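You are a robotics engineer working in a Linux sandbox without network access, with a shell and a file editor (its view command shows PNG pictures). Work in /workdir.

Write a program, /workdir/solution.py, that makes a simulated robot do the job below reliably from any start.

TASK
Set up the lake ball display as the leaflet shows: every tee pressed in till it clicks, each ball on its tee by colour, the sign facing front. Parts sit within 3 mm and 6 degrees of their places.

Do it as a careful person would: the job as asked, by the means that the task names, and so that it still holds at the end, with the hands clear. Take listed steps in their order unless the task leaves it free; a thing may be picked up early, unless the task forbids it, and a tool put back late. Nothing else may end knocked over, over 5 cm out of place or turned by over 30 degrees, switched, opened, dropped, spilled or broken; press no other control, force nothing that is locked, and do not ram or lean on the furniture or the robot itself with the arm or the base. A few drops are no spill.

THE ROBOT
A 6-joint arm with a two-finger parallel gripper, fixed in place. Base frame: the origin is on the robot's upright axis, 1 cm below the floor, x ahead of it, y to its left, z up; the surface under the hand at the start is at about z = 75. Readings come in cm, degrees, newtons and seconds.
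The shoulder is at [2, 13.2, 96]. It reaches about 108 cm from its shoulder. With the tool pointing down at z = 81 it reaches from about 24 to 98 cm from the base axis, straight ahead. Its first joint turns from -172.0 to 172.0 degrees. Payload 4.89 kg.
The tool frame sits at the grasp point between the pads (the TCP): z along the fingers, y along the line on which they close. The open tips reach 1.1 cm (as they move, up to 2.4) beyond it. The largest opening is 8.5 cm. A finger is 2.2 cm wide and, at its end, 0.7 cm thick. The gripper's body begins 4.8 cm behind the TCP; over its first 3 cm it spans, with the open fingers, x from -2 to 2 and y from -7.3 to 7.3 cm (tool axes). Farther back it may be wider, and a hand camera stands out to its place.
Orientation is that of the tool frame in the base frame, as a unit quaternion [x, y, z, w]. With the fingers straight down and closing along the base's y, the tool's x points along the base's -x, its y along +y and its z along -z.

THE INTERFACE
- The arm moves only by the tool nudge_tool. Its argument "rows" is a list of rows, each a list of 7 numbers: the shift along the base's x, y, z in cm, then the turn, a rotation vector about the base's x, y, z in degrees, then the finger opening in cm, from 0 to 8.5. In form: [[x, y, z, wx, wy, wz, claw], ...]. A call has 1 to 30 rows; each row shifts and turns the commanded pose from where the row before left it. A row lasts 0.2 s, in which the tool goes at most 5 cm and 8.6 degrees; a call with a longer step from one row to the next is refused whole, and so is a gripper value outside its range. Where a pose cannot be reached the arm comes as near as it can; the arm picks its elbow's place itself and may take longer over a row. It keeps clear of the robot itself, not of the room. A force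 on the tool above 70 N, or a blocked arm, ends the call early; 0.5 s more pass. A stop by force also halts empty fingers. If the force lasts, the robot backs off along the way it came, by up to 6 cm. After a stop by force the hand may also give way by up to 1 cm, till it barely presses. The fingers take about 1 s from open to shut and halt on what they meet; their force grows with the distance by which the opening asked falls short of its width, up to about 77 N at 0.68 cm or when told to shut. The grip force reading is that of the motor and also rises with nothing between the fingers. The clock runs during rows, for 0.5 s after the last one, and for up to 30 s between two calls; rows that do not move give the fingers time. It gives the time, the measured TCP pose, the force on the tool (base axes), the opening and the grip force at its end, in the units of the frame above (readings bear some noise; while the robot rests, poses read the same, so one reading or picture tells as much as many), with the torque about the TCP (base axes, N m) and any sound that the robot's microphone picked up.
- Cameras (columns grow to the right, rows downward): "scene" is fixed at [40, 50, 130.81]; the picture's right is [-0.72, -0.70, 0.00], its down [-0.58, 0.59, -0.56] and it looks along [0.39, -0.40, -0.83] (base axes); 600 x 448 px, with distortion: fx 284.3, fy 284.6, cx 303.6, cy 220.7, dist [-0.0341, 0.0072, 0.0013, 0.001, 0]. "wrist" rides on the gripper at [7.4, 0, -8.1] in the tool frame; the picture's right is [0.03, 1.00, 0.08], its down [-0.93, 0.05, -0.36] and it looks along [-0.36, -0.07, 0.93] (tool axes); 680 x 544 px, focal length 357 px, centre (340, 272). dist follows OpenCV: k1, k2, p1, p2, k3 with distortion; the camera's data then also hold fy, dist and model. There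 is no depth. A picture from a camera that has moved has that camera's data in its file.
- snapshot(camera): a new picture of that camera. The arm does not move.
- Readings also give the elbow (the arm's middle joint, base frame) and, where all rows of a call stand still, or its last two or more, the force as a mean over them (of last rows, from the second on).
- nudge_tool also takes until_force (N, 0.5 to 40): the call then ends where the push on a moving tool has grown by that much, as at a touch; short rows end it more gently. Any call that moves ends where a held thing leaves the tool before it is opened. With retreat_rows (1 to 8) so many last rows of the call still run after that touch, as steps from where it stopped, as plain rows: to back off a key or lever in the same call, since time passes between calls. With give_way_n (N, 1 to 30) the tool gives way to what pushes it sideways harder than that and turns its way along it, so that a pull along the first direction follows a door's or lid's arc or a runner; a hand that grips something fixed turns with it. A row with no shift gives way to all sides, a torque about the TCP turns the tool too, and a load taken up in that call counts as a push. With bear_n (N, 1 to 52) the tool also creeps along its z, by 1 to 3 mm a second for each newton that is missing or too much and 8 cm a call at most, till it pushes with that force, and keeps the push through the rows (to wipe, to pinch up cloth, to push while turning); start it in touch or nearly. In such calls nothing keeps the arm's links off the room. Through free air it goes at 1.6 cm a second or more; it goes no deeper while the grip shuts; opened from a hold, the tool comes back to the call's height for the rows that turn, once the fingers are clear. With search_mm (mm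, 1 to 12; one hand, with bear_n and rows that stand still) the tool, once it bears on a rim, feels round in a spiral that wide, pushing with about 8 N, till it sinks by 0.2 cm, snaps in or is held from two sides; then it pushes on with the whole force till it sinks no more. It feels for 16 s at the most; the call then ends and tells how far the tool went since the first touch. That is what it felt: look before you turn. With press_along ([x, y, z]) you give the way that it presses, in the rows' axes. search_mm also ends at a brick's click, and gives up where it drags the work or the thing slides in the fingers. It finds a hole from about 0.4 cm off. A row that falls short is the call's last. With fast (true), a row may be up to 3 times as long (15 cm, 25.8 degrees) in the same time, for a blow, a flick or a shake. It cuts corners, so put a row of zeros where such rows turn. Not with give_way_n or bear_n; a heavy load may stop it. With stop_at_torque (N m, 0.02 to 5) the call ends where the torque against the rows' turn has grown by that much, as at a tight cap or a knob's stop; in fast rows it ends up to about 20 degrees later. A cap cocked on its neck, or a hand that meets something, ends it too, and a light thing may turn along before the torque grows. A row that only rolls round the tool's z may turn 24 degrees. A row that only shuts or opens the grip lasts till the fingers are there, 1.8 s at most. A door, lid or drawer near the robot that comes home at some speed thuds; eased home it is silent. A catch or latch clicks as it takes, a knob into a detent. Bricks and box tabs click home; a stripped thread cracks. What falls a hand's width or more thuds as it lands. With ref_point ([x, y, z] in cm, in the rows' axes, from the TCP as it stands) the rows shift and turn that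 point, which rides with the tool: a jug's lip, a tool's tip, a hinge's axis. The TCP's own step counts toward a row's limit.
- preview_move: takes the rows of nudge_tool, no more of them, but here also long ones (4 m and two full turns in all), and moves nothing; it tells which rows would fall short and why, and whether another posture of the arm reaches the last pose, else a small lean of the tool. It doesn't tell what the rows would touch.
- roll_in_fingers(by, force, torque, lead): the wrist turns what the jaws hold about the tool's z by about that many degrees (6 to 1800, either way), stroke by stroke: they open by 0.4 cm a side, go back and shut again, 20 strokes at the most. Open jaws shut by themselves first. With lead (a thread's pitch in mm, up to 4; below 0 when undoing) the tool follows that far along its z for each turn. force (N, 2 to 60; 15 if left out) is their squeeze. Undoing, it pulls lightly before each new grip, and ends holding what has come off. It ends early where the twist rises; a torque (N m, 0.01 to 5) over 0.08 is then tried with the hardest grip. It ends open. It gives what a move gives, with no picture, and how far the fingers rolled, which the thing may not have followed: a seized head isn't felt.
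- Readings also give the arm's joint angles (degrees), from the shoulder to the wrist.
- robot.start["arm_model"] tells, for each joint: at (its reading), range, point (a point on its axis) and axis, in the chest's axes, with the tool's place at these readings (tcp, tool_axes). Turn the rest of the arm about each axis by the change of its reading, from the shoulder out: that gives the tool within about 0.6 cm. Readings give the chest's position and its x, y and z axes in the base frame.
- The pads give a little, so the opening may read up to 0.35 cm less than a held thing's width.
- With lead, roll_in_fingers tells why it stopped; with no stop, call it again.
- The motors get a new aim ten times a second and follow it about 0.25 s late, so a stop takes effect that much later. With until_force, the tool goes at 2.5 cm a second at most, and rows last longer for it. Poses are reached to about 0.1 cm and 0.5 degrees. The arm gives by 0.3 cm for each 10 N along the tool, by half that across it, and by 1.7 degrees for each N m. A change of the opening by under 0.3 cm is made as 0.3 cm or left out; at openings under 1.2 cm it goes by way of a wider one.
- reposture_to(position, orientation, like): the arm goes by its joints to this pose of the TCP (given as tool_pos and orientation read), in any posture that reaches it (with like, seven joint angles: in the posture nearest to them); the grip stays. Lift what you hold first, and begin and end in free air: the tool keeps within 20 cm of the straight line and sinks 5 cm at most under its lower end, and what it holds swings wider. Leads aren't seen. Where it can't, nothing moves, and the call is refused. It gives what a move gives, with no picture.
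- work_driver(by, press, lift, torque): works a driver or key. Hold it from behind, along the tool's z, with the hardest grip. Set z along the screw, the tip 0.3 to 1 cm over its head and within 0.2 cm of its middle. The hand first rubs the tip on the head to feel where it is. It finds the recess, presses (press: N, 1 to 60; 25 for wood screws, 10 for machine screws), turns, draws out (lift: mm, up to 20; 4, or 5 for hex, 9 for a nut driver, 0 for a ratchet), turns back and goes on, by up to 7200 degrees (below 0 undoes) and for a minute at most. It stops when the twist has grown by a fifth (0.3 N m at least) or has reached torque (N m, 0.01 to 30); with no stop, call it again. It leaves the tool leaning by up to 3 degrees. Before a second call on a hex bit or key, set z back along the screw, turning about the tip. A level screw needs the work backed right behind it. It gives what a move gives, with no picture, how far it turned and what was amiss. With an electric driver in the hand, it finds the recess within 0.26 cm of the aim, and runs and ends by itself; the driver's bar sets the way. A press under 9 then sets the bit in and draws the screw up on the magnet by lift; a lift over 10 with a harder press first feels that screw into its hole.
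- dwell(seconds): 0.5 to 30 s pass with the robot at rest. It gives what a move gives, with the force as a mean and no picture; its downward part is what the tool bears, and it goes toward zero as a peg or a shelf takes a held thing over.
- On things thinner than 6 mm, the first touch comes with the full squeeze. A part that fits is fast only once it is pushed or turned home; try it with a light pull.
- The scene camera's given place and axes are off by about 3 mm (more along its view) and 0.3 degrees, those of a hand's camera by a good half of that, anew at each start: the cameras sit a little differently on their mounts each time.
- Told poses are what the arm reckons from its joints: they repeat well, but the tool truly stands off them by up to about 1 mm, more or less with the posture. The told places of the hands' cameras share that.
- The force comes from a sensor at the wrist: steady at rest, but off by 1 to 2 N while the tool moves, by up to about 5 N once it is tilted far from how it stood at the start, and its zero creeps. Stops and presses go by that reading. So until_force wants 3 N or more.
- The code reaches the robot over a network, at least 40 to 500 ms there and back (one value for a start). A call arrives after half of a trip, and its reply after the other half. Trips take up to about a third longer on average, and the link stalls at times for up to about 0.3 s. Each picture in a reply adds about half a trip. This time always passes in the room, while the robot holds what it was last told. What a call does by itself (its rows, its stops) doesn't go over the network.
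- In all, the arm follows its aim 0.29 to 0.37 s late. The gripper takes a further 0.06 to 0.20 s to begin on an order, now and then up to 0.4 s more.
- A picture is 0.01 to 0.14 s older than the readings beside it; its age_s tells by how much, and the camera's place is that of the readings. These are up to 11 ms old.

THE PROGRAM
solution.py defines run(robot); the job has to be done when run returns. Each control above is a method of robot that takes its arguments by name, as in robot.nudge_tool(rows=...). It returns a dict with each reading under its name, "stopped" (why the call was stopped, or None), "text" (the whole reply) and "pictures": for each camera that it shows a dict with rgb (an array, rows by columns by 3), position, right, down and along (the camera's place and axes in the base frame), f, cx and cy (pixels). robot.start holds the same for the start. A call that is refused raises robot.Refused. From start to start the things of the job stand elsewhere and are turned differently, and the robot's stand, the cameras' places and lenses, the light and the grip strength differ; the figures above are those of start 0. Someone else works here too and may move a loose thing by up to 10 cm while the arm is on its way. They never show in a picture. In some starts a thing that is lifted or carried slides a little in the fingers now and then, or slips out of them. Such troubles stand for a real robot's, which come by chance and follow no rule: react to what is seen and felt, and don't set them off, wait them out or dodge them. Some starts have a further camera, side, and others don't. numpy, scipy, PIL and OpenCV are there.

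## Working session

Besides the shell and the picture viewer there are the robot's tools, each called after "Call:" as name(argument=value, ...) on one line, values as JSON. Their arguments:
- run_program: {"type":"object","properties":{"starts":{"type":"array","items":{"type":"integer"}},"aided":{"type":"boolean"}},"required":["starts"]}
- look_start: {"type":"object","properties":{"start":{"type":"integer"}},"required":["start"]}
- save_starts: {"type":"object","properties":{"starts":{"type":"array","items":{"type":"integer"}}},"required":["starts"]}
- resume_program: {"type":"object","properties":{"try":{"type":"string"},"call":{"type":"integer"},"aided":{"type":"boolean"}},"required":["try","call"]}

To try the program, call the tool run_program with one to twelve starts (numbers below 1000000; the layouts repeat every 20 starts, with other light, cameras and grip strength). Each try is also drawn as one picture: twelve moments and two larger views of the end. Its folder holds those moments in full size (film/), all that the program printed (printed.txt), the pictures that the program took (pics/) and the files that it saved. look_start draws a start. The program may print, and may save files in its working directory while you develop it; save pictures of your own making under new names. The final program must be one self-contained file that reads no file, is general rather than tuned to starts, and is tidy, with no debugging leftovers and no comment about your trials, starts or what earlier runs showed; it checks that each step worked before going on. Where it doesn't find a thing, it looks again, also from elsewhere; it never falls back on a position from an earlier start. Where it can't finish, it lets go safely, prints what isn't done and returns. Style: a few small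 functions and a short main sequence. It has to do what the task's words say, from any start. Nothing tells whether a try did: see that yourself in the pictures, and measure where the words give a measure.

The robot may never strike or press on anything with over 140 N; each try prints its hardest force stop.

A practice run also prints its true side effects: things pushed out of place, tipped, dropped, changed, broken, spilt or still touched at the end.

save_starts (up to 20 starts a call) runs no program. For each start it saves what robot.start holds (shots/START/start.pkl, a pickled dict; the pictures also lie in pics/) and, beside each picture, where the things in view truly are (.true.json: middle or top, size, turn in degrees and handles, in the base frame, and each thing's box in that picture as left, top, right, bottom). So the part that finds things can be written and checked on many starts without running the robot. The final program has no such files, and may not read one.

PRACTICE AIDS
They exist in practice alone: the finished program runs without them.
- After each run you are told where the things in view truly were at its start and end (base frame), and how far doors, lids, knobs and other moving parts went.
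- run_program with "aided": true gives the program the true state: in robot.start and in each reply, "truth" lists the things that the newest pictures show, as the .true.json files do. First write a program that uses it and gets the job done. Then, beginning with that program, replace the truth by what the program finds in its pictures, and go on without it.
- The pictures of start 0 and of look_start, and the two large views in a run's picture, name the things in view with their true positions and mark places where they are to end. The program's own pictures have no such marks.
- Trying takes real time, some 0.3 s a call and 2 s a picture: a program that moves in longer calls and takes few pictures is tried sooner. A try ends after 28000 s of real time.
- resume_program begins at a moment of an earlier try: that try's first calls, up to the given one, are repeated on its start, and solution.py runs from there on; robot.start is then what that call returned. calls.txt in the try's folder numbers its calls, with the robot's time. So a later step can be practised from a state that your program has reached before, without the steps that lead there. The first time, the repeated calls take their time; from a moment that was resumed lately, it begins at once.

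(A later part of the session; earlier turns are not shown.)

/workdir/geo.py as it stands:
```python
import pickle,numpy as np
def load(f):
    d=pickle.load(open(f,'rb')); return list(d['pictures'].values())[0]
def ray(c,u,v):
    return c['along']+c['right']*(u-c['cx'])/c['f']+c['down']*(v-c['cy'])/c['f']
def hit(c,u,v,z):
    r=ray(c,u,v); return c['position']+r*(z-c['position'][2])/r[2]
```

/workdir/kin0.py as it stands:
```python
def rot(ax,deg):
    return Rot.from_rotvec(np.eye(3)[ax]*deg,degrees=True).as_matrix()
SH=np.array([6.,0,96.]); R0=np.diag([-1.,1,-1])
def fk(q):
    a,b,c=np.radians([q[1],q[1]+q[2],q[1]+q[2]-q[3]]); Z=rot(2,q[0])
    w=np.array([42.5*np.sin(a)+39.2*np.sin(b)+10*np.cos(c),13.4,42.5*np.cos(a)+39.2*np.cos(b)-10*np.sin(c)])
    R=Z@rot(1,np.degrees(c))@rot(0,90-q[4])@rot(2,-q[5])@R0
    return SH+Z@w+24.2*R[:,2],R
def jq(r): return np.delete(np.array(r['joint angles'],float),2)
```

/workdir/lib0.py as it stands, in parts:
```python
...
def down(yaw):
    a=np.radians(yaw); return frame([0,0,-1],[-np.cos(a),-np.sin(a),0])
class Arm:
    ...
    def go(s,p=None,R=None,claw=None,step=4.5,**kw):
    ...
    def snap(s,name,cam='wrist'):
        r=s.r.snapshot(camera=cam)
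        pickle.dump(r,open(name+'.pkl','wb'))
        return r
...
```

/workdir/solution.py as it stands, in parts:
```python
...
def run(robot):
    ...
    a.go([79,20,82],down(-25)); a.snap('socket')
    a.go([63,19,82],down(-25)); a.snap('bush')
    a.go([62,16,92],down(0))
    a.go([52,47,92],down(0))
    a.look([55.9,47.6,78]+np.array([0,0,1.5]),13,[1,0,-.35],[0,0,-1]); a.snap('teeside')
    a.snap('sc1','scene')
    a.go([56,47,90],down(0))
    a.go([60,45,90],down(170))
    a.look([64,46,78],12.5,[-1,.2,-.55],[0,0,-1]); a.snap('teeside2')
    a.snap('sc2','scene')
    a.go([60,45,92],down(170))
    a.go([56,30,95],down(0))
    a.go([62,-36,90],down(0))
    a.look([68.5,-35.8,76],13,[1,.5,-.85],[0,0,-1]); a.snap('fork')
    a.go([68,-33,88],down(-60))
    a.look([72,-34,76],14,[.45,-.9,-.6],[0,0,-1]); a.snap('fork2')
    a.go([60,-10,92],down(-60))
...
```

View /workdir/v/a.png

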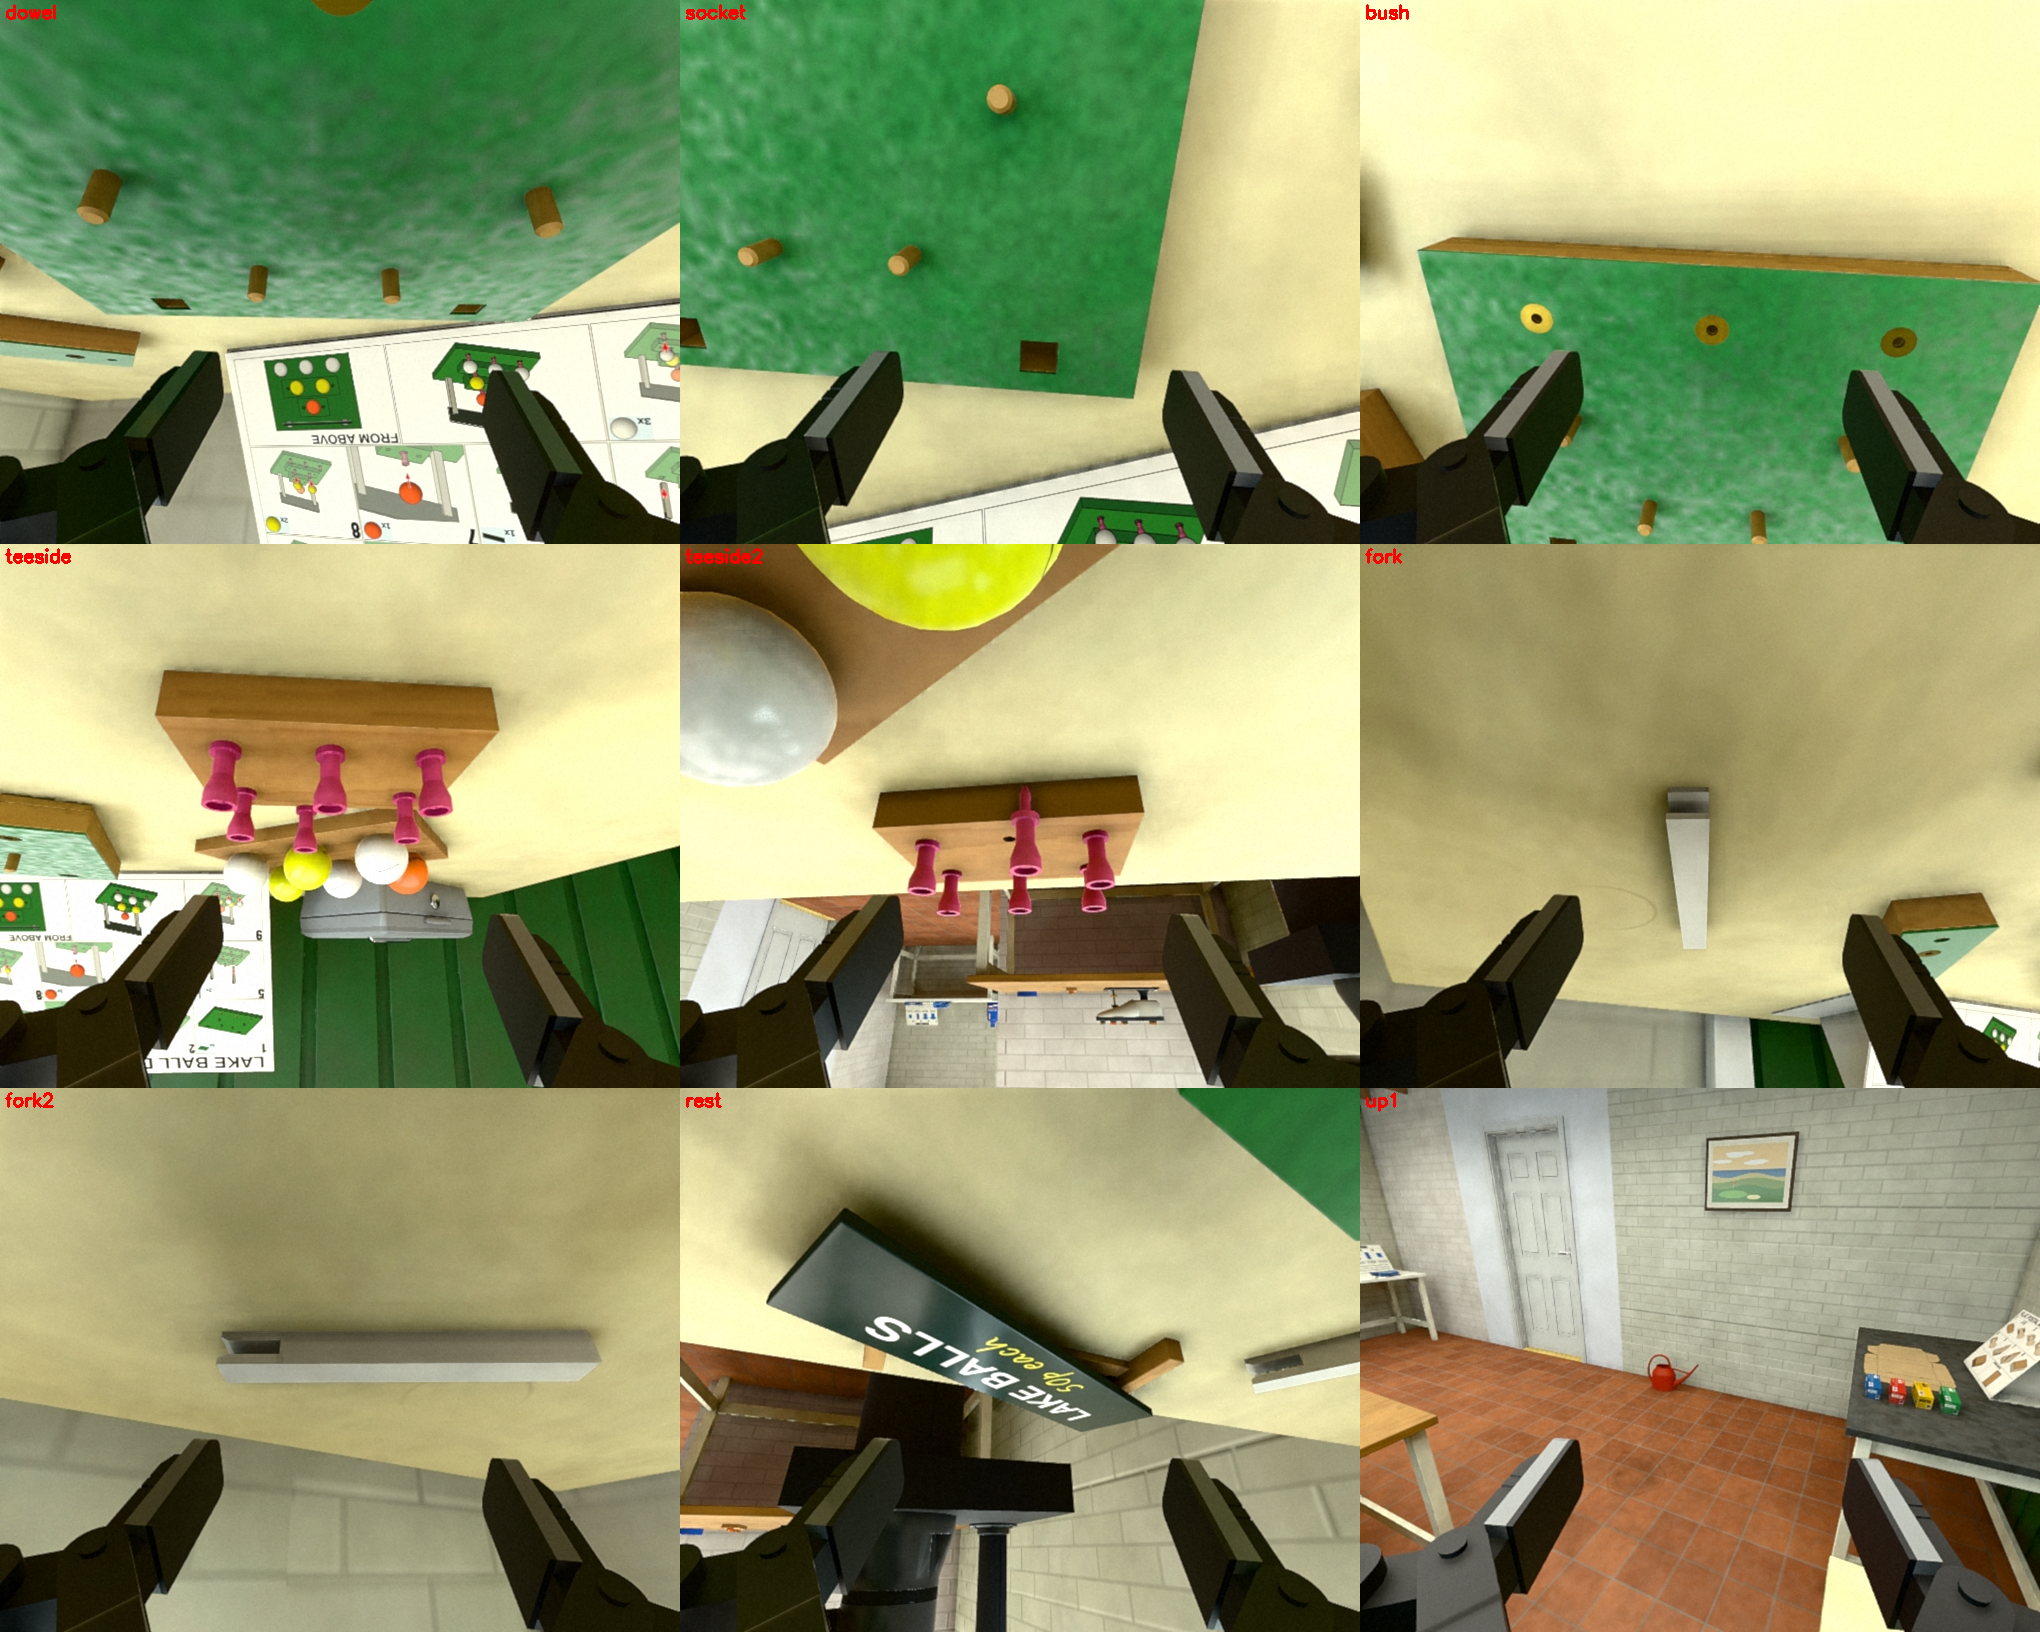

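View /workdir/v/b.png

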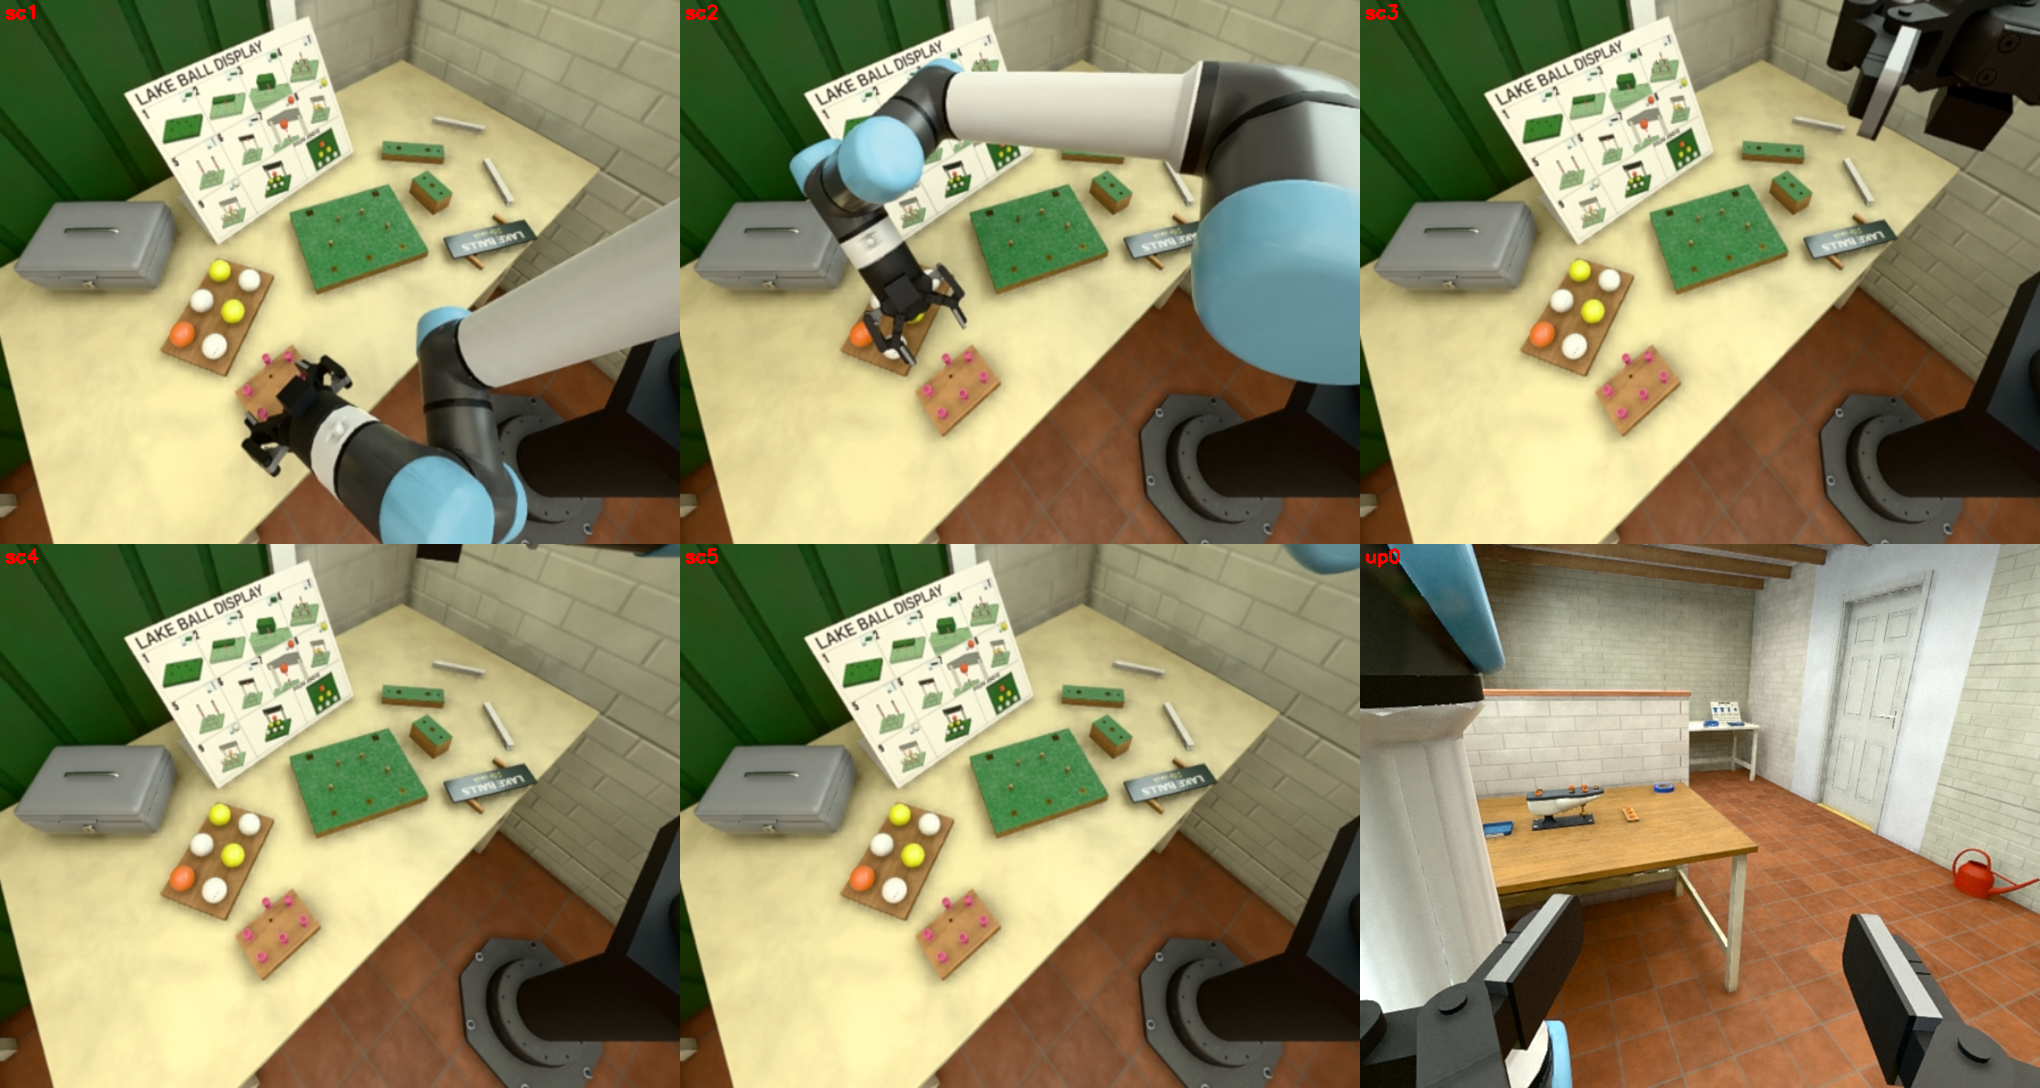

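```bash
cd /workdir; cat > meas.py <<'E'
from geo import *
import cv2
from scipy.spatial.transform import Rotation as Rot
from scipy.optimize import least_squares
from scipy.ndimage import map_coordinates
np.set_printoptions(suppress=True,precision=3,linewidth=200)
def proj(c,P,fix):
    R=np.column_stack([c['right'],c['down'],c['along']]); p=c['position']+R@fix[:3]; R=R@Rot.from_rotvec(fix[3:],degrees=True).as_matrix()
    q=(P-p)@R; return q[...,:2]/q[...,2:]*c['f']+[c['cx']-.5,c['cy']-.5]
def green(c):
    im=cv2.GaussianBlur(c['rgb'].astype(np.float32),(0,0),.7); return im[...,1]-im[...,0]
def rect(cx,cy,w,h,n):
    t=(np.arange(n)+.5)/n*.8-.4; P=[];N=[]
    for sx in(-1,1):
        P+= [np.c_[cx+sx*w/2+0*t,cy+t*h],np.c_[cx+t*w,cy+sx*h/2+0*t]]; N+=[np.c_[sx+0*t,0*t],np.c_[0*t,sx+0*t]]
    return np.vstack(P),np.vstack(N)
def circ(cx,cy,r,n):
    a=np.arange(n)/n*2*np.pi; N=np.c_[np.cos(a),np.sin(a)]; return N*r+[cx,cy],N
def place(items,x,y,z,yaw):
    R=Rot.from_euler('z',yaw,degrees=True).as_matrix(); P=np.vstack([i[0] for i in items]); N=np.vstack([i[1]*(1 if k==0 else -1) for k,i in enumerate(items)])
    return np.c_[P,0*P[:,0]]@R.T+[x,y,z],np.c_[N,0*P[:,0]]@R.T
def fit(cams,model,x0,fixed=None):
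    x=np.array(x0,float); G=[green(c) for c in cams]
    for rng in (10,6,3,2,2):
        obs=[]; P,N=model(x[7:]); T=np.cross([0,0,1],N); F=lambda x:x[:6] if fixed is None else fixed
        for c,g in zip(cams,G):
            u=proj(c,P,F(x)); t=proj(c,P+.01*T,F(x))-u; n=np.c_[t[:,1],-t[:,0]]; n/=np.linalg.norm(n,axis=1)[:,None]; n*=np.sign(((proj(c,P+.01*N,F(x))-u)*n).sum(1))[:,None]
            s=np.arange(-rng,rng+.01,.1); q=u[:,None]+n[:,None]*s[None,:,None]
            S=lambda q:map_coordinates(g,[q[...,1],q[...,0]],order=3)
            d=S(q-.7*n[:,None])-S(q+.7*n[:,None]); k=d.argmax(1)
            ok=(d.max(1)>10)&(u[:,0]>8)&(u[:,0]<672)&(u[:,1]>8)&(u[:,1]<536)&((u[:,1]<340)|((u[:,0]>235)&(u[:,0]<470)))&(k>0)&(k<len(s)-1)
            obs.append((ok,(u+n*s[k][:,None])[ok],n[ok]))
        def res(x):
            P,_=model(x[7:]); return np.concatenate([((proj(c,P[ok],F(x))-u)*n).sum(1)+x[6] for c,(ok,u,n) in zip(cams,obs)]+[x[:7]*.5])
        r=least_squares(res,x,loss='soft_l1',f_scale=.3); x=r.x
    print('rms',np.median(abs(r.fun)),len(r.fun)); return x
if __name__=='__main__':
    cams=[load(f'runs/006_start0/{n}.pkl') for n in 'cal0 cal1 cal2 cal3 cal4 cal5 socket bush'.split()]
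    def base(p):
        x,y,z,yaw,w,h,bx,by,br,sx,sy,sw=p
        return place([rect(0,0,w,h,30)]+[circ(k*bx,by,br,24) for k in(-1,0,1)]+[rect(k*sx,sy,sw,sw,6) for k in(-1,1)],x,y,z,yaw)
    R=Rot.from_euler('z',-115,degrees=True).as_matrix(); c=load('runs/003_start0/base.pkl')
    for u,v,z in((320,98,77.1),(404,144,77.1),(483,188,77.1),(246,257,77.1),(396,329,77.1),(302,170,78.7),(438,241,78.7),(313,246,78.7),(370,275,78.7)): print((hit(c,u,v,z)-[69.7,15.9,0])@R)
    x=fit(cams,base,[0]*7+[69.7,15.9,77.1,-115,24.7,19.9,7.6,-7.1,.7,8.4,8.1,1.6]); print(x[:7],x[7:]); fix=x[:6]; np.save('fix0.npy',x)
    for i in range(8): print(fit(cams[i:i+1],lambda p:base([*p,*x[11:]]),[0]*7+list(x[7:11]),fix)[6:])
    def long(p):
        x,y,yaw,w,h,bx,br,dx,dr=p
        return place([rect(0,0,w,h,30)]+[circ(k*bx,0,br,24) for k in(-1,1)]+[circ(k*dx,0,dr,24) for k in(-1,1)],x,y,Z,yaw)
    Z=x[9]; print(fit([load('runs/003_start0/long.pkl')],long,[0]*7+[76.9,-13.7,-141,16.1,4.9,3.8,.7,6.4,.4],fix)[6:])
    def tall(p):
        x,y,yaw,w,h,br,dx,dr=p
        return place([rect(0,0,w,h,30)]+[circ(0,0,br,24)]+[circ(k*dx,0,dr,24) for k in(-1,1)],x,y,Z+2.09,yaw)
    print(fit([load('runs/003_start0/tall.pkl')],tall,[0]*7+[64.7,-4.4,168,8.5,4.9,.7,2.85,.4],fix)[6:])
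E
python3 meas.py | grep -v '^rms 0.[0-2].* [0-9][0-9][0-9]$'
```

```text
[ 7.767 -7.024 77.1  ]
[ 0.164 -7.022 77.1  ]
[-7.39 -6.97 77.1 ]
[ 8.245  8.266 77.1  ]
[-7.796  8.138 77.1  ]
[ 6.576 -1.621 78.7  ]
[-6.094 -1.629 78.7  ]
[ 3.077  3.747 78.7  ]
[-2.547  3.78  78.7  ]
rms 0.15520244784913648 1500
[ 0.236 -0.06  -0.205 -0.018  0.016  0.239 -0.556] [  69.642   15.943   77.198 -115.296   24.699   19.969    7.617   -7.124    0.709    8.071    8.167    1.493]
[  -0.52    69.638   15.941   77.2   -115.297]
[  -0.656   69.661   15.955   77.203 -115.274]
[  -0.638   69.625   15.947   77.225 -115.275]
[  -0.517   69.64    15.945   77.198 -115.349]
[  -0.629   69.646   15.929   77.193 -115.308]
[  -0.544   69.635   15.942   77.18  -115.3  ]
rms 0.13880312443492637 71
[  -0.752   69.652   15.941   77.206 -115.276]
[  -0.062   69.65    15.936   77.192 -115.291]
[  -1.859   76.773  -13.613 -141.325   16.108    5.07     3.773    0.614    6.384    0.286]
[ -1.619  64.659  -4.359 168.456   8.601   5.022   0.617   2.817   0.298]
```

```bash
cd /workdir; cat > meas2.py <<'E'
from meas import *
x=np.load('fix0.npy'); fix=x[:6]; s=x[11]/26; R=Rot.from_euler('z',x[10],degrees=True).as_matrix(); O=x[7:10]
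L=lambda n:load(f'runs/006_start0/{n}.pkl')
def patch(c,o,ex,ey,w,h,ppc,grid=.5):
    a=(np.arange(int(w*ppc))+.5)/ppc-w/2; b=h/2-(np.arange(int(h*ppc))+.5)/ppc
    u=proj(c,o+s*(a[None,:,None]*ex+b[:,None,None]*ey),fix).astype(np.float32)
    im=cv2.remap(np.ascontiguousarray(c['rgb'][...,::-1]),u[...,0],u[...,1],cv2.INTER_CUBIC)
    for i in range(-40,41):
        for j in range(-40,41):
            cv2.circle(im,(int((i*grid+w/2)*ppc),int((j*grid+h/2)*ppc)),3 if i==j==0 else 1,(255,0,0),-1)
    return im
row1=[patch(L(n),O+s*R@np.array([dx,dy,1.5]),R[:,0],R[:,1],2,2,100,.2) for n,dx,dy in(('socket',-6.7,-1.8),('cal0',6.7,-1.8),('cal5',6.7,-1.8),('cal3',6.7,-1.8),('socket',-3,3.8),('cal0',3,3.8),('cal5',3,3.8),('cal2',-3,3.8))]
row1.append(patch(L('socket'),O+s*R@np.array([-8.5,8.6,0]),R[:,0],R[:,1],2,2,100,.2))
Z=np.array([0,0,1.]);Y=np.array([0,1.,0])
a=np.radians(27); d=np.array([np.cos(a),np.sin(a),0]); n=np.cross(Z,d)
row2=[patch(L('teeside'),np.array([55.9,47.6,77.35]),Y,Z,3,6,100),patch(L('teeside2'),np.array([62.6,46.0,77]),Y,Z,3,6,100),patch(L('dowel'),O+s*R@np.array([6.7,-1.8,0]),R[:,0],Z,2,6,100),
  np.vstack([patch(L('fork2'),np.array([74.8,-32.6,75.76])+n*.76-d*7.36,d,Z,6,3,100),patch(L('fork2'),np.array([74.8,-32.6,75.76])+n*.76+d*7.36,d,Z,6,3,100)]),
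  np.vstack([patch(L('bush'),O+s*R@np.array([8,-7.5,0]),R[:,0],R[:,1],4,2,100,.2),patch(load('runs/003_start0/tall.pkl'),np.array([64.659-2.85*.98,-4.359+2.85*.2,79.18]),R[:,0],R[:,1],4,2,100,.2),patch(L('fork'),np.array([74.8,-32.6,75.76])-d*7.36,n,Z,4,2,100,.2)])]
cv2.imwrite('v/a.png',np.vstack([np.hstack(row1),np.hstack(row2)]))
E
python3 meas2.py
```

```text
(no output)
```

View /workdir/v/a.png

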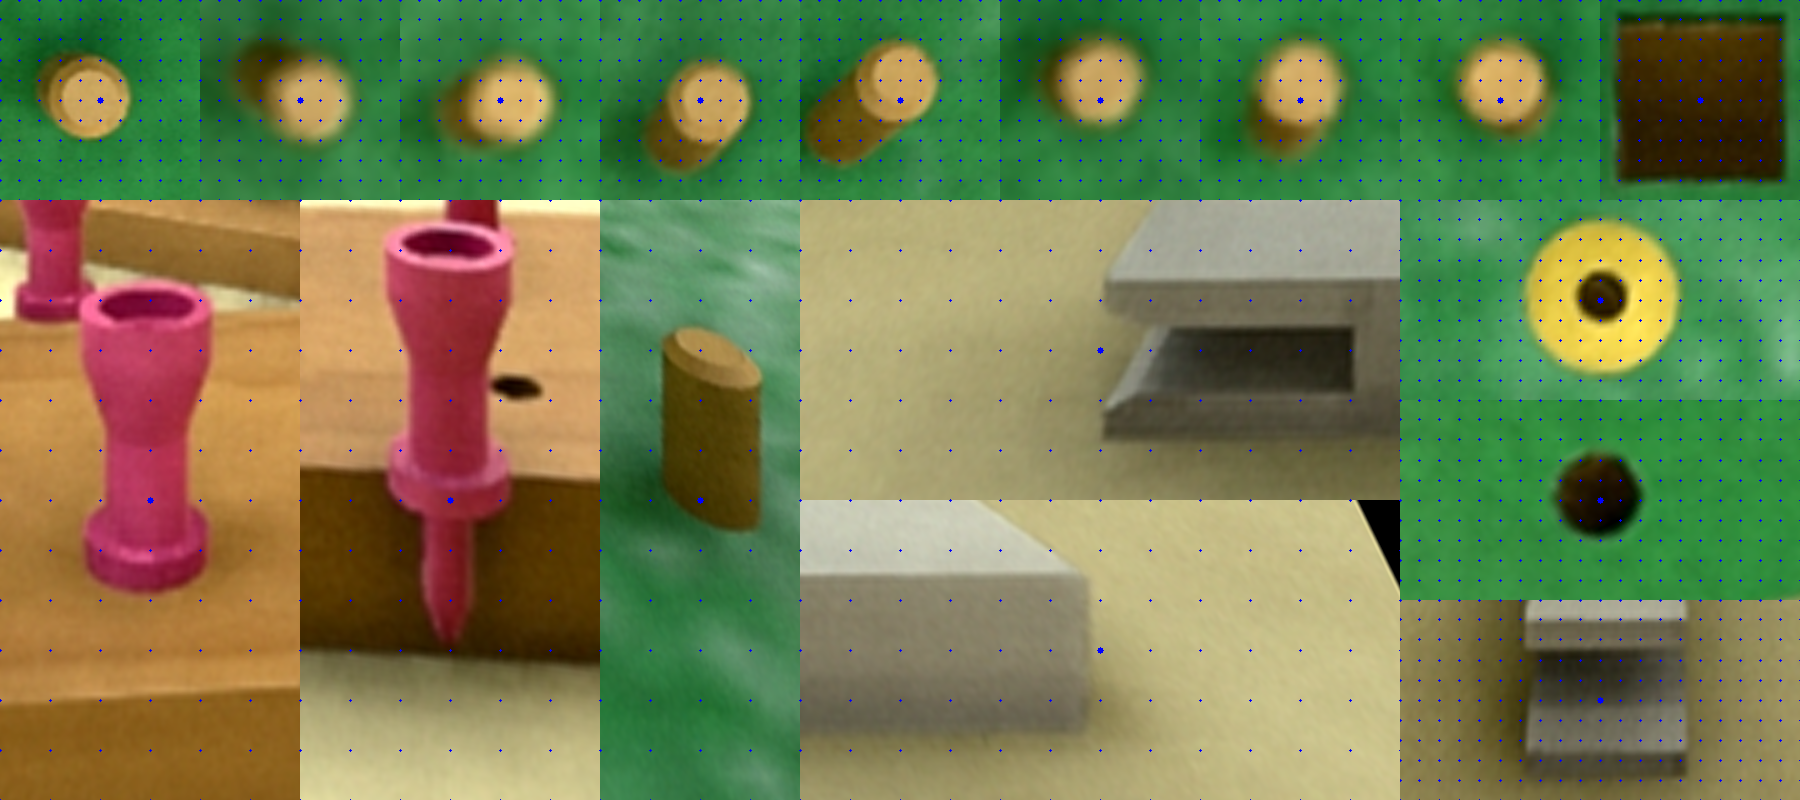

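```bash
cd /workdir
cat lib0.py kin0.py > solution.py; cat >> solution.py <<'E'
def run(robot):
    a=Arm(robot)
    def n(rows,**k):
        r=robot.nudge_tool(rows=rows,**k); print(rows[0],len(rows),k,r['tool_pos'],r['orientation'],r['wrist_force'],r['finger_gap'],r['grasp_force'],r['stopped'],r['time']); return r
    a.go([55,30,85],down(0))
    for i in range(3): n([[0,0,0,0,0,0,8.5]])
    for i in range(3): n([[0.004,0,0,0,0,0,8.5]]*25)
    for i in range(4): n([[0,0.03,0,0,0,0,8.5]])
    for i in range(4): n([[0,-0.03,0,0,0,0,8.5]])
    for i in range(3): n([[0,3,0,0,0,0,8.5]]); n([[0,0,0,0,0,0,8.5]]); n([[0,-3,0,0,0,0,8.5]])
    for i in range(3): n([[0,0,0,0,0,0.2,8.5]])
    for g in (5,2.5,0): n([[0,0,0,0,0,0,g]]); a.snap('g%d'%g)
    r=n([[0,0,-.5,0,0,0,0]]*20,until_force=4); print(r['text'])
    n([[0,0,0,0,0,0,0]]*2)
    for i in range(4): n([[0,0,-.2,0,0,0,0]])
    n([[0,0,0,0,0,0,0]]*2)
    for i in range(6): n([[0,0,.2,0,0,0,0]])
    r=n([[0,0,-.1,0,0,0,0]]*20,until_force=4)
    r=n([[0,0,0,0,0,0,0]]*10,bear_n=20); print(r['text'])
    n([[0,0,0,0,0,0,0]]*2)
    n([[0,0,1,0,0,0,0]])
    n([[0,0,3,0,0,0,0]])
E
```

```text
(no output)
```

Call:
run_program(starts=[0], aided=true)

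```text
start 0: the program ran to its end; ended at 68 s after 51 calls; force stops 0; side effects: none; picture: runs/007_start0/film.png
truly, at the start (base frame, cm): display base middle [69.7, 15.9, 76.8], turned -115.0 degrees; long step middle [76.9, -13.7, 76.0], turned -141.0 degrees; tall step middle [64.7, -4.4, 77.1], turned 168.0 degrees; sample ball middle [70.6, 51.1, 77.7], turned -64.0 degrees; sample ball middle [79.4, 48.1, 77.7], turned -39.0 degrees; sample ball middle [76.4, 39.3, 77.7], turned -14.0 degrees; sample ball middle [73.5, 45.2, 77.7], turned 11.0 degrees; sample ball middle [82.3, 42.2, 77.7], turned 36.0 degrees; sample ball middle [76.5, 54.0, 77.7], turned 61.0 degrees; sign post middle [55.6, -20.7, 75.7], turned -126.0 degrees; sign post middle [74.8, -32.6, 75.7], turned -63.0 degrees; price sign middle [47.9, -3.4, 76.5], turned 59.0 degrees; castle tee middle [56.2, 51.5, 77.3], turned -63.0 degrees; castle tee middle [55.9, 47.6, 77.3], turned -95.0 degrees; castle tee middle [55.6, 43.6, 77.3], turned 147.0 degrees; castle tee middle [60.4, 51.2, 77.3], turned 4.0 degrees
truly, at the end (base frame, cm): display base middle [69.7, 15.9, 76.8], turned -115.0 degrees; long step middle [76.9, -13.7, 76.0], turned -141.0 degrees; tall step middle [64.7, -4.4, 77.1], turned 168.0 degrees; sample ball middle [70.6, 51.1, 77.7], turned -64.0 degrees; sample ball middle [79.4, 48.1, 77.7], turned -39.0 degrees; sample ball middle [76.4, 39.3, 77.7], turned -14.0 degrees; sample ball middle [73.5, 45.2, 77.7], turned 11.0 degrees; sample ball middle [82.3, 42.2, 77.7], turned 36.0 degrees; sample ball middle [76.5, 54.0, 77.7], turned 61.0 degrees; sign post middle [74.8, -32.6, 75.7], turned -63.0 degrees; price sign middle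 [47.9, -3.4, 76.5], turned 59.0 degrees; castle tee middle [56.2, 51.5, 77.3], turned -63.0 degrees; castle tee middle [55.9, 47.6, 77.3], turned -95.0 degrees; castle tee middle [55.6, 43.6, 77.3], turned 147.0 degrees; castle tee middle [60.4, 51.2, 77.3], turned 4.0 degrees; castle tee middle [62.1, 46.1, 77.3], turned -73.0 degrees
7.33] [-0.004, 1.0, 0.0, 0.0] [-0.4, 0.1, 0.8] 0.0 56.6 None 49.8
[0, 0, -0.2, 0, 0, 0, 0] 1 {} [54.96, 29.99, 77.33] [-0.004, 1.0, 0.0, 0.0] [-1.6, -0.2, 5.6] 0.0 56.8 None 50.7
[0, 0, -0.2, 0, 0, 0, 0] 1 {} [54.96, 29.99, 77.33] [-0.004, 1.0, 0.0, 0.0] [-2.8, -0.9, 10.6] 0.0 56.9 None 51.6
[0, 0, -0.2, 0, 0, 0, 0] 1 {} [54.96, 29.99, 77.33] [-0.004, 1.0, 0.0, 0.0] [-4.0, -1.0, 15.6] 0.0 56.3 None 52.5
[0, 0, -0.2, 0, 0, 0, 0] 1 {} [54.96, 29.99, 77.33] [-0.004, 1.0, 0.001, 0.0] [-5.4, -1.6, 20.2] 0.0 56.4 None 53.4
[0, 0, 0, 0, 0, 0, 0] 2 {} [54.96, 29.99, 77.33] [-0.004, 1.0, 0.0, 0.0] [-5.2, -1.4, 20.2] 0.0 56.6 None 54.5
[0, 0, 0.2, 0, 0, 0, 0] 1 {} [54.96, 29.99, 77.33] [-0.004, 1.0, 0.0, 0.0] [-4.1, -1.2, 15.4] 0.0 57.1 None 55.5
[0, 0, 0.2, 0, 0, 0, 0] 1 {} [54.96, 29.99, 77.33] [-0.004, 1.0, 0.0, 0.0] [-2.8, -0.7, 10.9] 0.0 56.3 None 56.4
[0, 0, 0.2, 0, 0, 0, 0] 1 {} [54.96, 29.99, 77.33] [-0.004, 1.0, 0.0, 0.0] [-1.9, -0.2, 5.6] 0.0 57.0 None 57.3
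[0, 0, 0.2, 0, 0, 0, 0] 1 {} [54.96, 29.99, 77.33] [-0.004, 1.0, 0.0, 0.0] [-0.5, 0.6, 1.1] 0.0 56.9 None 58.2
[0, 0, 0.2, 0, 0, 0, 0] 1 {} [54.97, 29.99, 77.55] [-0.004, 1.0, 0.0, 0.0] [0.0, -0.5, 0.6] 0.0 56.6 None 59.1
[0, 0, 0.2, 0, 0, 0, 0] 1 {} [54.97, 30.0, 77.75] [-0.004, 1.0, 0.0, 0.0] [0.3, -0.1, 0.5] 0.0 56.2 None 60.0
[0, 0, -0.1, 0, 0, 0, 0] 20 {'until_force': 4} [54.95, 30.0, 77.34] [-0.004, 1.0, 0.0, -0.001] [0.2, 0.6, 0.5] 0.0 56.4 stopped in row 8: the force on the tool changed by as much as was asked; the commanded pose now lies on the row's line, as far along as the tool got 62.1
[0, 0, 0, 0, 0, 0, 0] 10 {'bear_n': 20} [54.95, 30.0, 77.34] [-0.004, 1.0, 0.0, 0.0] [-4.4, -1.0, 20.0] 0.0 56.3 None 64.8
time: 64.8
tool_pos: [54.95, 30.0, 77.34]
orientation: [-0.004, 1.0, 0.0, 0.0]
wrist_force: [-4.4, -1.0, 20.0]
mean force: [-4.38, -0.94, 18.68]
moment: [-0.16, 0.21, -0.01]
finger_gap: 0.0
grasp_force: 56.3
joint angles: [18.0, 30.9, 0.0, 111.3, 142.1, 90.0, 17.5]
elbow: [26.49, 7.4, 132.5]
joints allow a turn about the tool's z of: [150.0, -190.0]
chest position: [-0.05, -0.02, 95.98]
chest axes: [[1.0, 0.0, 0.0005], [0.0, 1.0, 0.0002], [-0.0005, -0.0002, 1.0]]
[0, 0, 0, 0, 0, 0, 0] 2 {} [54.95, 30.0, 77.34] [-0.004, 1.0, 0.0, 0.0] [-4.6, -1.1, 20.1] 0.0 56.7 None 66.0
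[0, 0, 1, 0, 0, 0, 0] 1 {} [54.96, 30.01, 77.51] [-0.004, 1.0, 0.0, -0.001] [0.3, 0.1, 0.2] 0.0 56.5 None 66.9
[0, 0, 3, 0, 0, 0, 0] 1 {} [54.96, 30.0, 80.61] [-0.004, 1.0, 0.001, 0.0] [-0.2, 0.1, 0.7] 0.0 56.7 None 67.8
```

```bash
cd /workdir; R=$(ls -d runs/* | tail -1); grep -v -e ^chest -e ^elbow -e ^joint $R/printed.txt | head -42 | cut -c1-210; python3 - <<E
from meas import *
fix=np.load('fix0.npy')[:6]; out=[]
for n in ('g5','g2','g0'):
    d=pickle.load(open('$R/'+n+'.pkl','rb')); c=d['pictures']['wrist']
    s=pickle.load(open('shots/0/start.pkl','rb')); c0=dict(s['pictures']['wrist']); Rt=Rot.from_quat(s['orientation']).as_matrix()
    y,z=np.meshgrid(np.arange(-6,6,.02),np.arange(-6,3,.02)); P=np.stack([1.1+0*y,y,z],-1)@Rt.T+s['tool_pos']
    u=proj(c0,P,fix).astype(np.float32); im=cv2.remap(np.ascontiguousarray(c['rgb'][...,::-1]),u[...,0],u[...,1],cv2.INTER_CUBIC); im=(255*(im/255)**.6).astype(np.uint8)
    for i in range(0,600,50):
        for j in range(0,450,50): cv2.circle(im,(i,j),3 if i==j==300 else 1,(0,0,255),-1)
    out.append(im)
cv2.imwrite('v/a.png',np.hstack(out))
E
```

```text
go [55. 30. 85.] err [-0.07 -0.01  0.05] [-0.11  0.23  0.  ] None [-0.6, 0.4, 0.5] 8.51 [18.0, 22.8, 0.0, 108.5, 131.1, 90.0, 18.0] 1.9 []
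[0, 0, 0, 0, 0, 0, 8.5] 1 {} [54.93, 30.01, 85.03] [0.0, 1.0, 0.0, 0.0] [-0.5, 0.4, 0.7] 8.51 0.1 None 2.8
[0, 0, 0, 0, 0, 0, 8.5] 1 {} [54.94, 30.01, 85.03] [0.0, 1.0, 0.0, 0.0] [-0.8, 0.4, 0.7] 8.51 0.0 None 3.7
[0, 0, 0, 0, 0, 0, 8.5] 1 {} [54.93, 30.01, 85.03] [0.0, 1.0, 0.0, 0.0] [-0.6, 0.4, 0.7] 8.51 0.1 None 4.7
[0.004, 0, 0, 0, 0, 0, 8.5] 25 {} [54.93, 30.01, 85.03] [0.0, 1.0, 0.0, 0.0] [-0.4, 0.6, 0.7] 8.51 0.0 None 10.4
[0.004, 0, 0, 0, 0, 0, 8.5] 25 {} [54.93, 30.01, 85.03] [0.0, 1.0, 0.0, 0.0] [-0.9, 0.6, 0.7] 8.51 0.1 None 16.1
[0.004, 0, 0, 0, 0, 0, 8.5] 25 {} [54.93, 30.01, 85.03] [0.0, 1.0, 0.0, 0.0] [-0.3, 0.6, 0.6] 8.51 0.0 None 21.8
[0, 0.03, 0, 0, 0, 0, 8.5] 1 {} [54.93, 30.01, 85.03] [0.0, 1.0, 0.0, 0.0] [-0.5, 0.3, 0.8] 8.51 0.1 None 22.7
[0, 0.03, 0, 0, 0, 0, 8.5] 1 {} [54.94, 30.01, 85.03] [0.0, 1.0, 0.0, 0.0] [-0.6, 0.3, 0.8] 8.51 0.1 None 23.6
[0, 0.03, 0, 0, 0, 0, 8.5] 1 {} [55.04, 30.08, 85.02] [0.0, 1.0, 0.0, 0.0] [-0.5, 0.2, 0.0] 8.51 0.1 None 24.5
[0, 0.03, 0, 0, 0, 0, 8.5] 1 {} [55.03, 30.08, 85.02] [0.0, 1.0, 0.0, 0.0] [-0.3, 0.3, 0.5] 8.51 0.1 None 25.4
[0, -0.03, 0, 0, 0, 0, 8.5] 1 {} [55.04, 30.08, 85.02] [0.0, 1.0, 0.0, 0.0] [-0.7, 0.4, 0.0] 8.51 0.1 None 26.4
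[0, -0.03, 0, 0, 0, 0, 8.5] 1 {} [55.04, 30.08, 85.02] [0.0, 1.0, 0.0, 0.0] [-0.6, 0.1, 0.0] 8.51 0.1 None 27.3
[0, -0.03, 0, 0, 0, 0, 8.5] 1 {} [54.93, 30.01, 85.02] [0.0, 1.0, 0.0, 0.0] [-0.4, 0.3, 0.7] 8.51 0.0 None 28.2
[0, -0.03, 0, 0, 0, 0, 8.5] 1 {} [54.93, 30.02, 85.01] [0.0, 1.0, 0.0, 0.0] [-0.6, 0.4, 0.7] 8.51 0.1 None 29.1
[0, 3, 0, 0, 0, 0, 8.5] 1 {} [54.97, 33.0, 85.03] [0.0, 1.0, -0.001, 0.0] [-0.4, 0.8, 0.4] 8.51 0.1 None 30.0
[0, 0, 0, 0, 0, 0, 8.5] 1 {} [54.97, 32.99, 85.04] [0.0, 1.0, 0.0, 0.0] [-0.3, 0.8, 0.5] 8.51 0.0 None 30.9
[0, -3, 0, 0, 0, 0, 8.5] 1 {} [54.95, 30.01, 85.04] [0.0, 1.0, 0.001, 0.0] [-0.3, 1.2, 0.0] 8.51 0.0 None 31.8
[0, 3, 0, 0, 0, 0, 8.5] 1 {} [55.0, 33.01, 84.96] [0.0, 1.0, -0.001, -0.001] [-1.0, 1.1, 0.5] 8.51 0.0 None 32.8
[0, 0, 0, 0, 0, 0, 8.5] 1 {} [55.01, 33.01, 84.98] [0.0, 1.0, 0.0, 0.0] [-1.0, 0.8, 0.3] 8.51 0.0 None 33.7
[0, -3, 0, 0, 0, 0, 8.5] 1 {} [54.96, 30.0, 85.01] [0.0, 1.0, 0.002, 0.0] [0.2, 0.8, 0.2] 8.51 0.0 None 34.6
[0, 3, 0, 0, 0, 0, 8.5] 1 {} [54.96, 33.0, 85.04] [0.0, 1.0, -0.001, 0.0] [-0.3, 0.4, -0.1] 8.51 0.0 None 35.5
[0, 0, 0, 0, 0, 0, 8.5] 1 {} [54.97, 32.97, 85.05] [0.0, 1.0, 0.0, 0.0] [-0.4, 0.0, 0.0] 8.51 0.0 None 36.4
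[0, -3, 0, 0, 0, 0, 8.5] 1 {} [54.98, 29.98, 85.02] [0.0, 1.0, 0.001, 0.0] [-0.1, 0.7, 0.4] 8.51 0.1 None 37.3
[0, 0, 0, 0, 0, 0.2, 8.5] 1 {} [54.98, 29.98, 85.01] [0.0, 1.0, 0.0, 0.0] [-0.3, 0.7, 0.7] 8.51 0.0 None 38.2
[0, 0, 0, 0, 0, 0.2, 8.5] 1 {} [54.98, 29.99, 85.01] [-0.004, 1.0, 0.0, 0.0] [-0.3, 0.8, 1.1] 8.51 0.0 None 39.1
[0, 0, 0, 0, 0, 0.2, 8.5] 1 {} [54.98, 29.99, 85.01] [-0.004, 1.0, 0.0, 0.0] [-0.2, 0.8, 1.3] 8.51 0.1 None 40.0
[0, 0, 0, 0, 0, 0, 5] 1 {} [54.98, 29.98, 85.01] [-0.004, 1.0, 0.0, 0.0] [-0.3, 1.0, 1.3] 5.04 0.0 None 41.6
[0, 0, 0, 0, 0, 0, 2.5] 1 {} [54.98, 29.99, 85.01] [-0.004, 1.0, 0.0, 0.0] [0.1, 1.0, 1.4] 2.52 0.0 None 43.0
[0, 0, 0, 0, 0, 0, 0] 1 {} [54.98, 29.98, 85.01] [-0.004, 1.0, 0.0, 0.0] [-0.3, 0.9, 1.4] 0.0 56.3 None 44.4
[0, 0, -0.5, 0, 0, 0, 0] 20 {'until_force': 4} [54.96, 29.99, 77.33] [-0.004, 1.0, 0.0, 0.0] [-0.4, 0.3, 1.7] 0.0 56.3 stopped in row 18: the force on the tool changed by as much as was asked; the commanded pos
time: 48.7
tool_pos: [54.96, 29.99, 77.33]
orientation: [-0.004, 1.0, 0.0, 0.0]
wrist_force: [-0.4, 0.3, 1.7]
moment: [-0.06, -0.06, 0.02]
finger_gap: 0.0
grasp_force: 56.3
stopped in row 18: the force on the tool changed by as much as was asked; the commanded pose now lies on the row's line, as far along as the tool got
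[0, 0, 0, 0, 0, 0, 0] 2 {} [54.96, 29.99, 77.33] [-0.004, 1.0, 0.0, 0.0] [-0.4, 0.1, 0.8] 0.0 56.6 None 49.8
[0, 0, -0.2, 0, 0, 0, 0] 1 {} [54.96, 29.99, 77.33] [-0.004, 1.0, 0.0, 0.0] [-1.6, -0.2, 5.6] 0.0 56.8 None 50.7
[0, 0, -0.2, 0, 0, 0, 0] 1 {} [54.96, 29.99, 77.33] [-0.004, 1.0, 0.0, 0.0] [-2.8, -0.9, 10.6] 0.0 56.9 None 51.6
```

View /workdir/v/a.png

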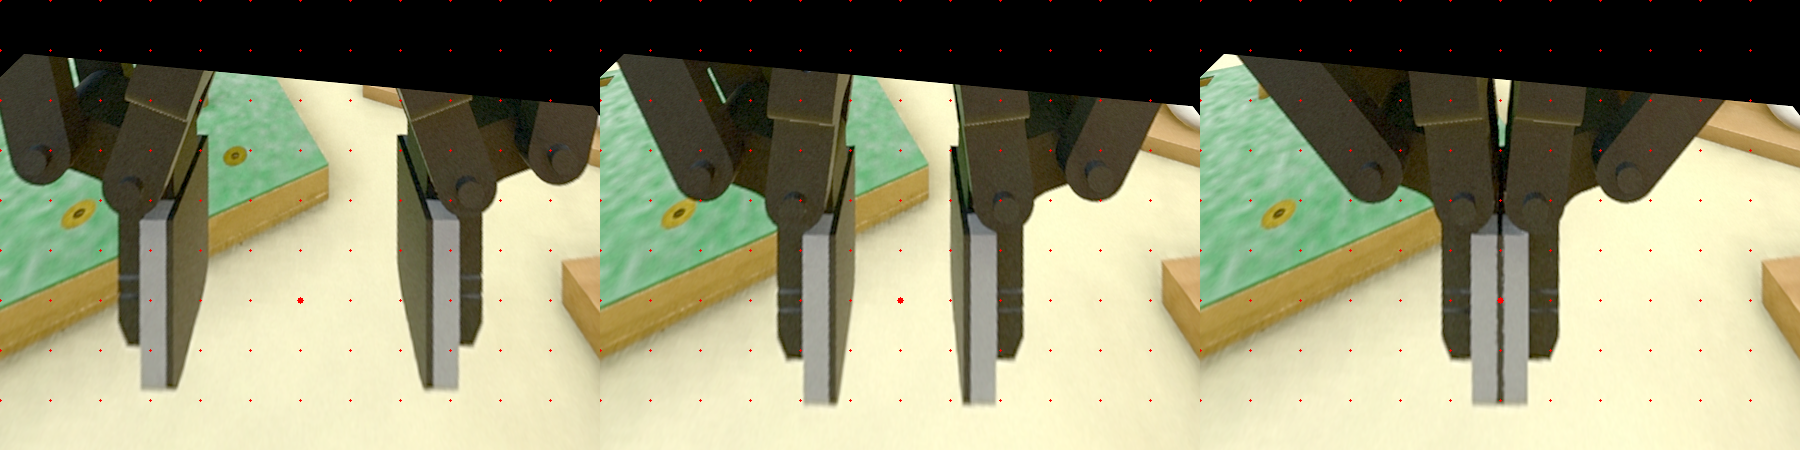

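```bash
cd /workdir
cat lib0.py kin0.py > solution.py; cat >> solution.py <<'E'
def run(robot):
    a=Arm(robot); T={}
    import builtins
    globals()['print']=lambda *a,**k:None
    def note(r):
        for t in r['truth']: T[(t['name'],round(t['centre'][0]/2),round(t['centre'][1]/2))]=t
    note(robot.start)
    a.go([a.p[0],a.p[1],120]); k=0
    for r,az,tilt in ((45,58,-10),(45,15,-10),(45,-30,-10),(68,-22,0),(68,10,0),(68,40,0)):
        h=np.array([np.cos(np.radians(az)),np.sin(np.radians(az)),0])
        a.go(h*r+[6,0,120],rot(2,az)@rot(1,-tilt)@R0); note(a.snap('s%d'%k)); k+=1
    def view(name,P,yaw,z):
        az=np.degrees(np.arctan2(P[1],P[0]-6)); a.go([P[0],P[1],max(z,a.p[2]) if a.p[2]<115 else 104],down(az+yaw))
        if a.p[2]!=z: a.go([P[0],P[1],z])
        note(a.snap(name))
    get=lambda n:[t for t in T.values() if t['name']==n]
    b=get('display base')[0]; z=b['foot_top_z'][0]
    P=np.mean([t['centre'] for t in get('sample ball')],0); view('balls',P-[2,1,0],0,z+14)
    ts=get('castle tee')
    P=np.mean([t['centre'] for t in ts],0) if ts else P-[19,0,0]
    view('tees0',P,0,z+13); view('tees1',P,-90,z+13)
    for i,yaw in enumerate((-110,-10,90)): view('base%d'%i,b['centre'],yaw,z+(20,15,20)[i])
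    view('long',get('long step')[0]['centre'],0,z+13); view('tall',get('tall step')[0]['centre'],0,z+13)
    for i,t in enumerate(get('sign post')[:2]):
        P=np.array(t['centre']); az=np.degrees(np.arctan2(P[1],P[0]-6)); view('post%d'%i,P,(t['yaw']-az+180)%360-180,z+8)
    view('sign',get('price sign')[0]['centre'],0,z+14)
    pickle.dump(list(T.values()),open('truth.pkl','wb'))
E
```

```text
(no output)
```

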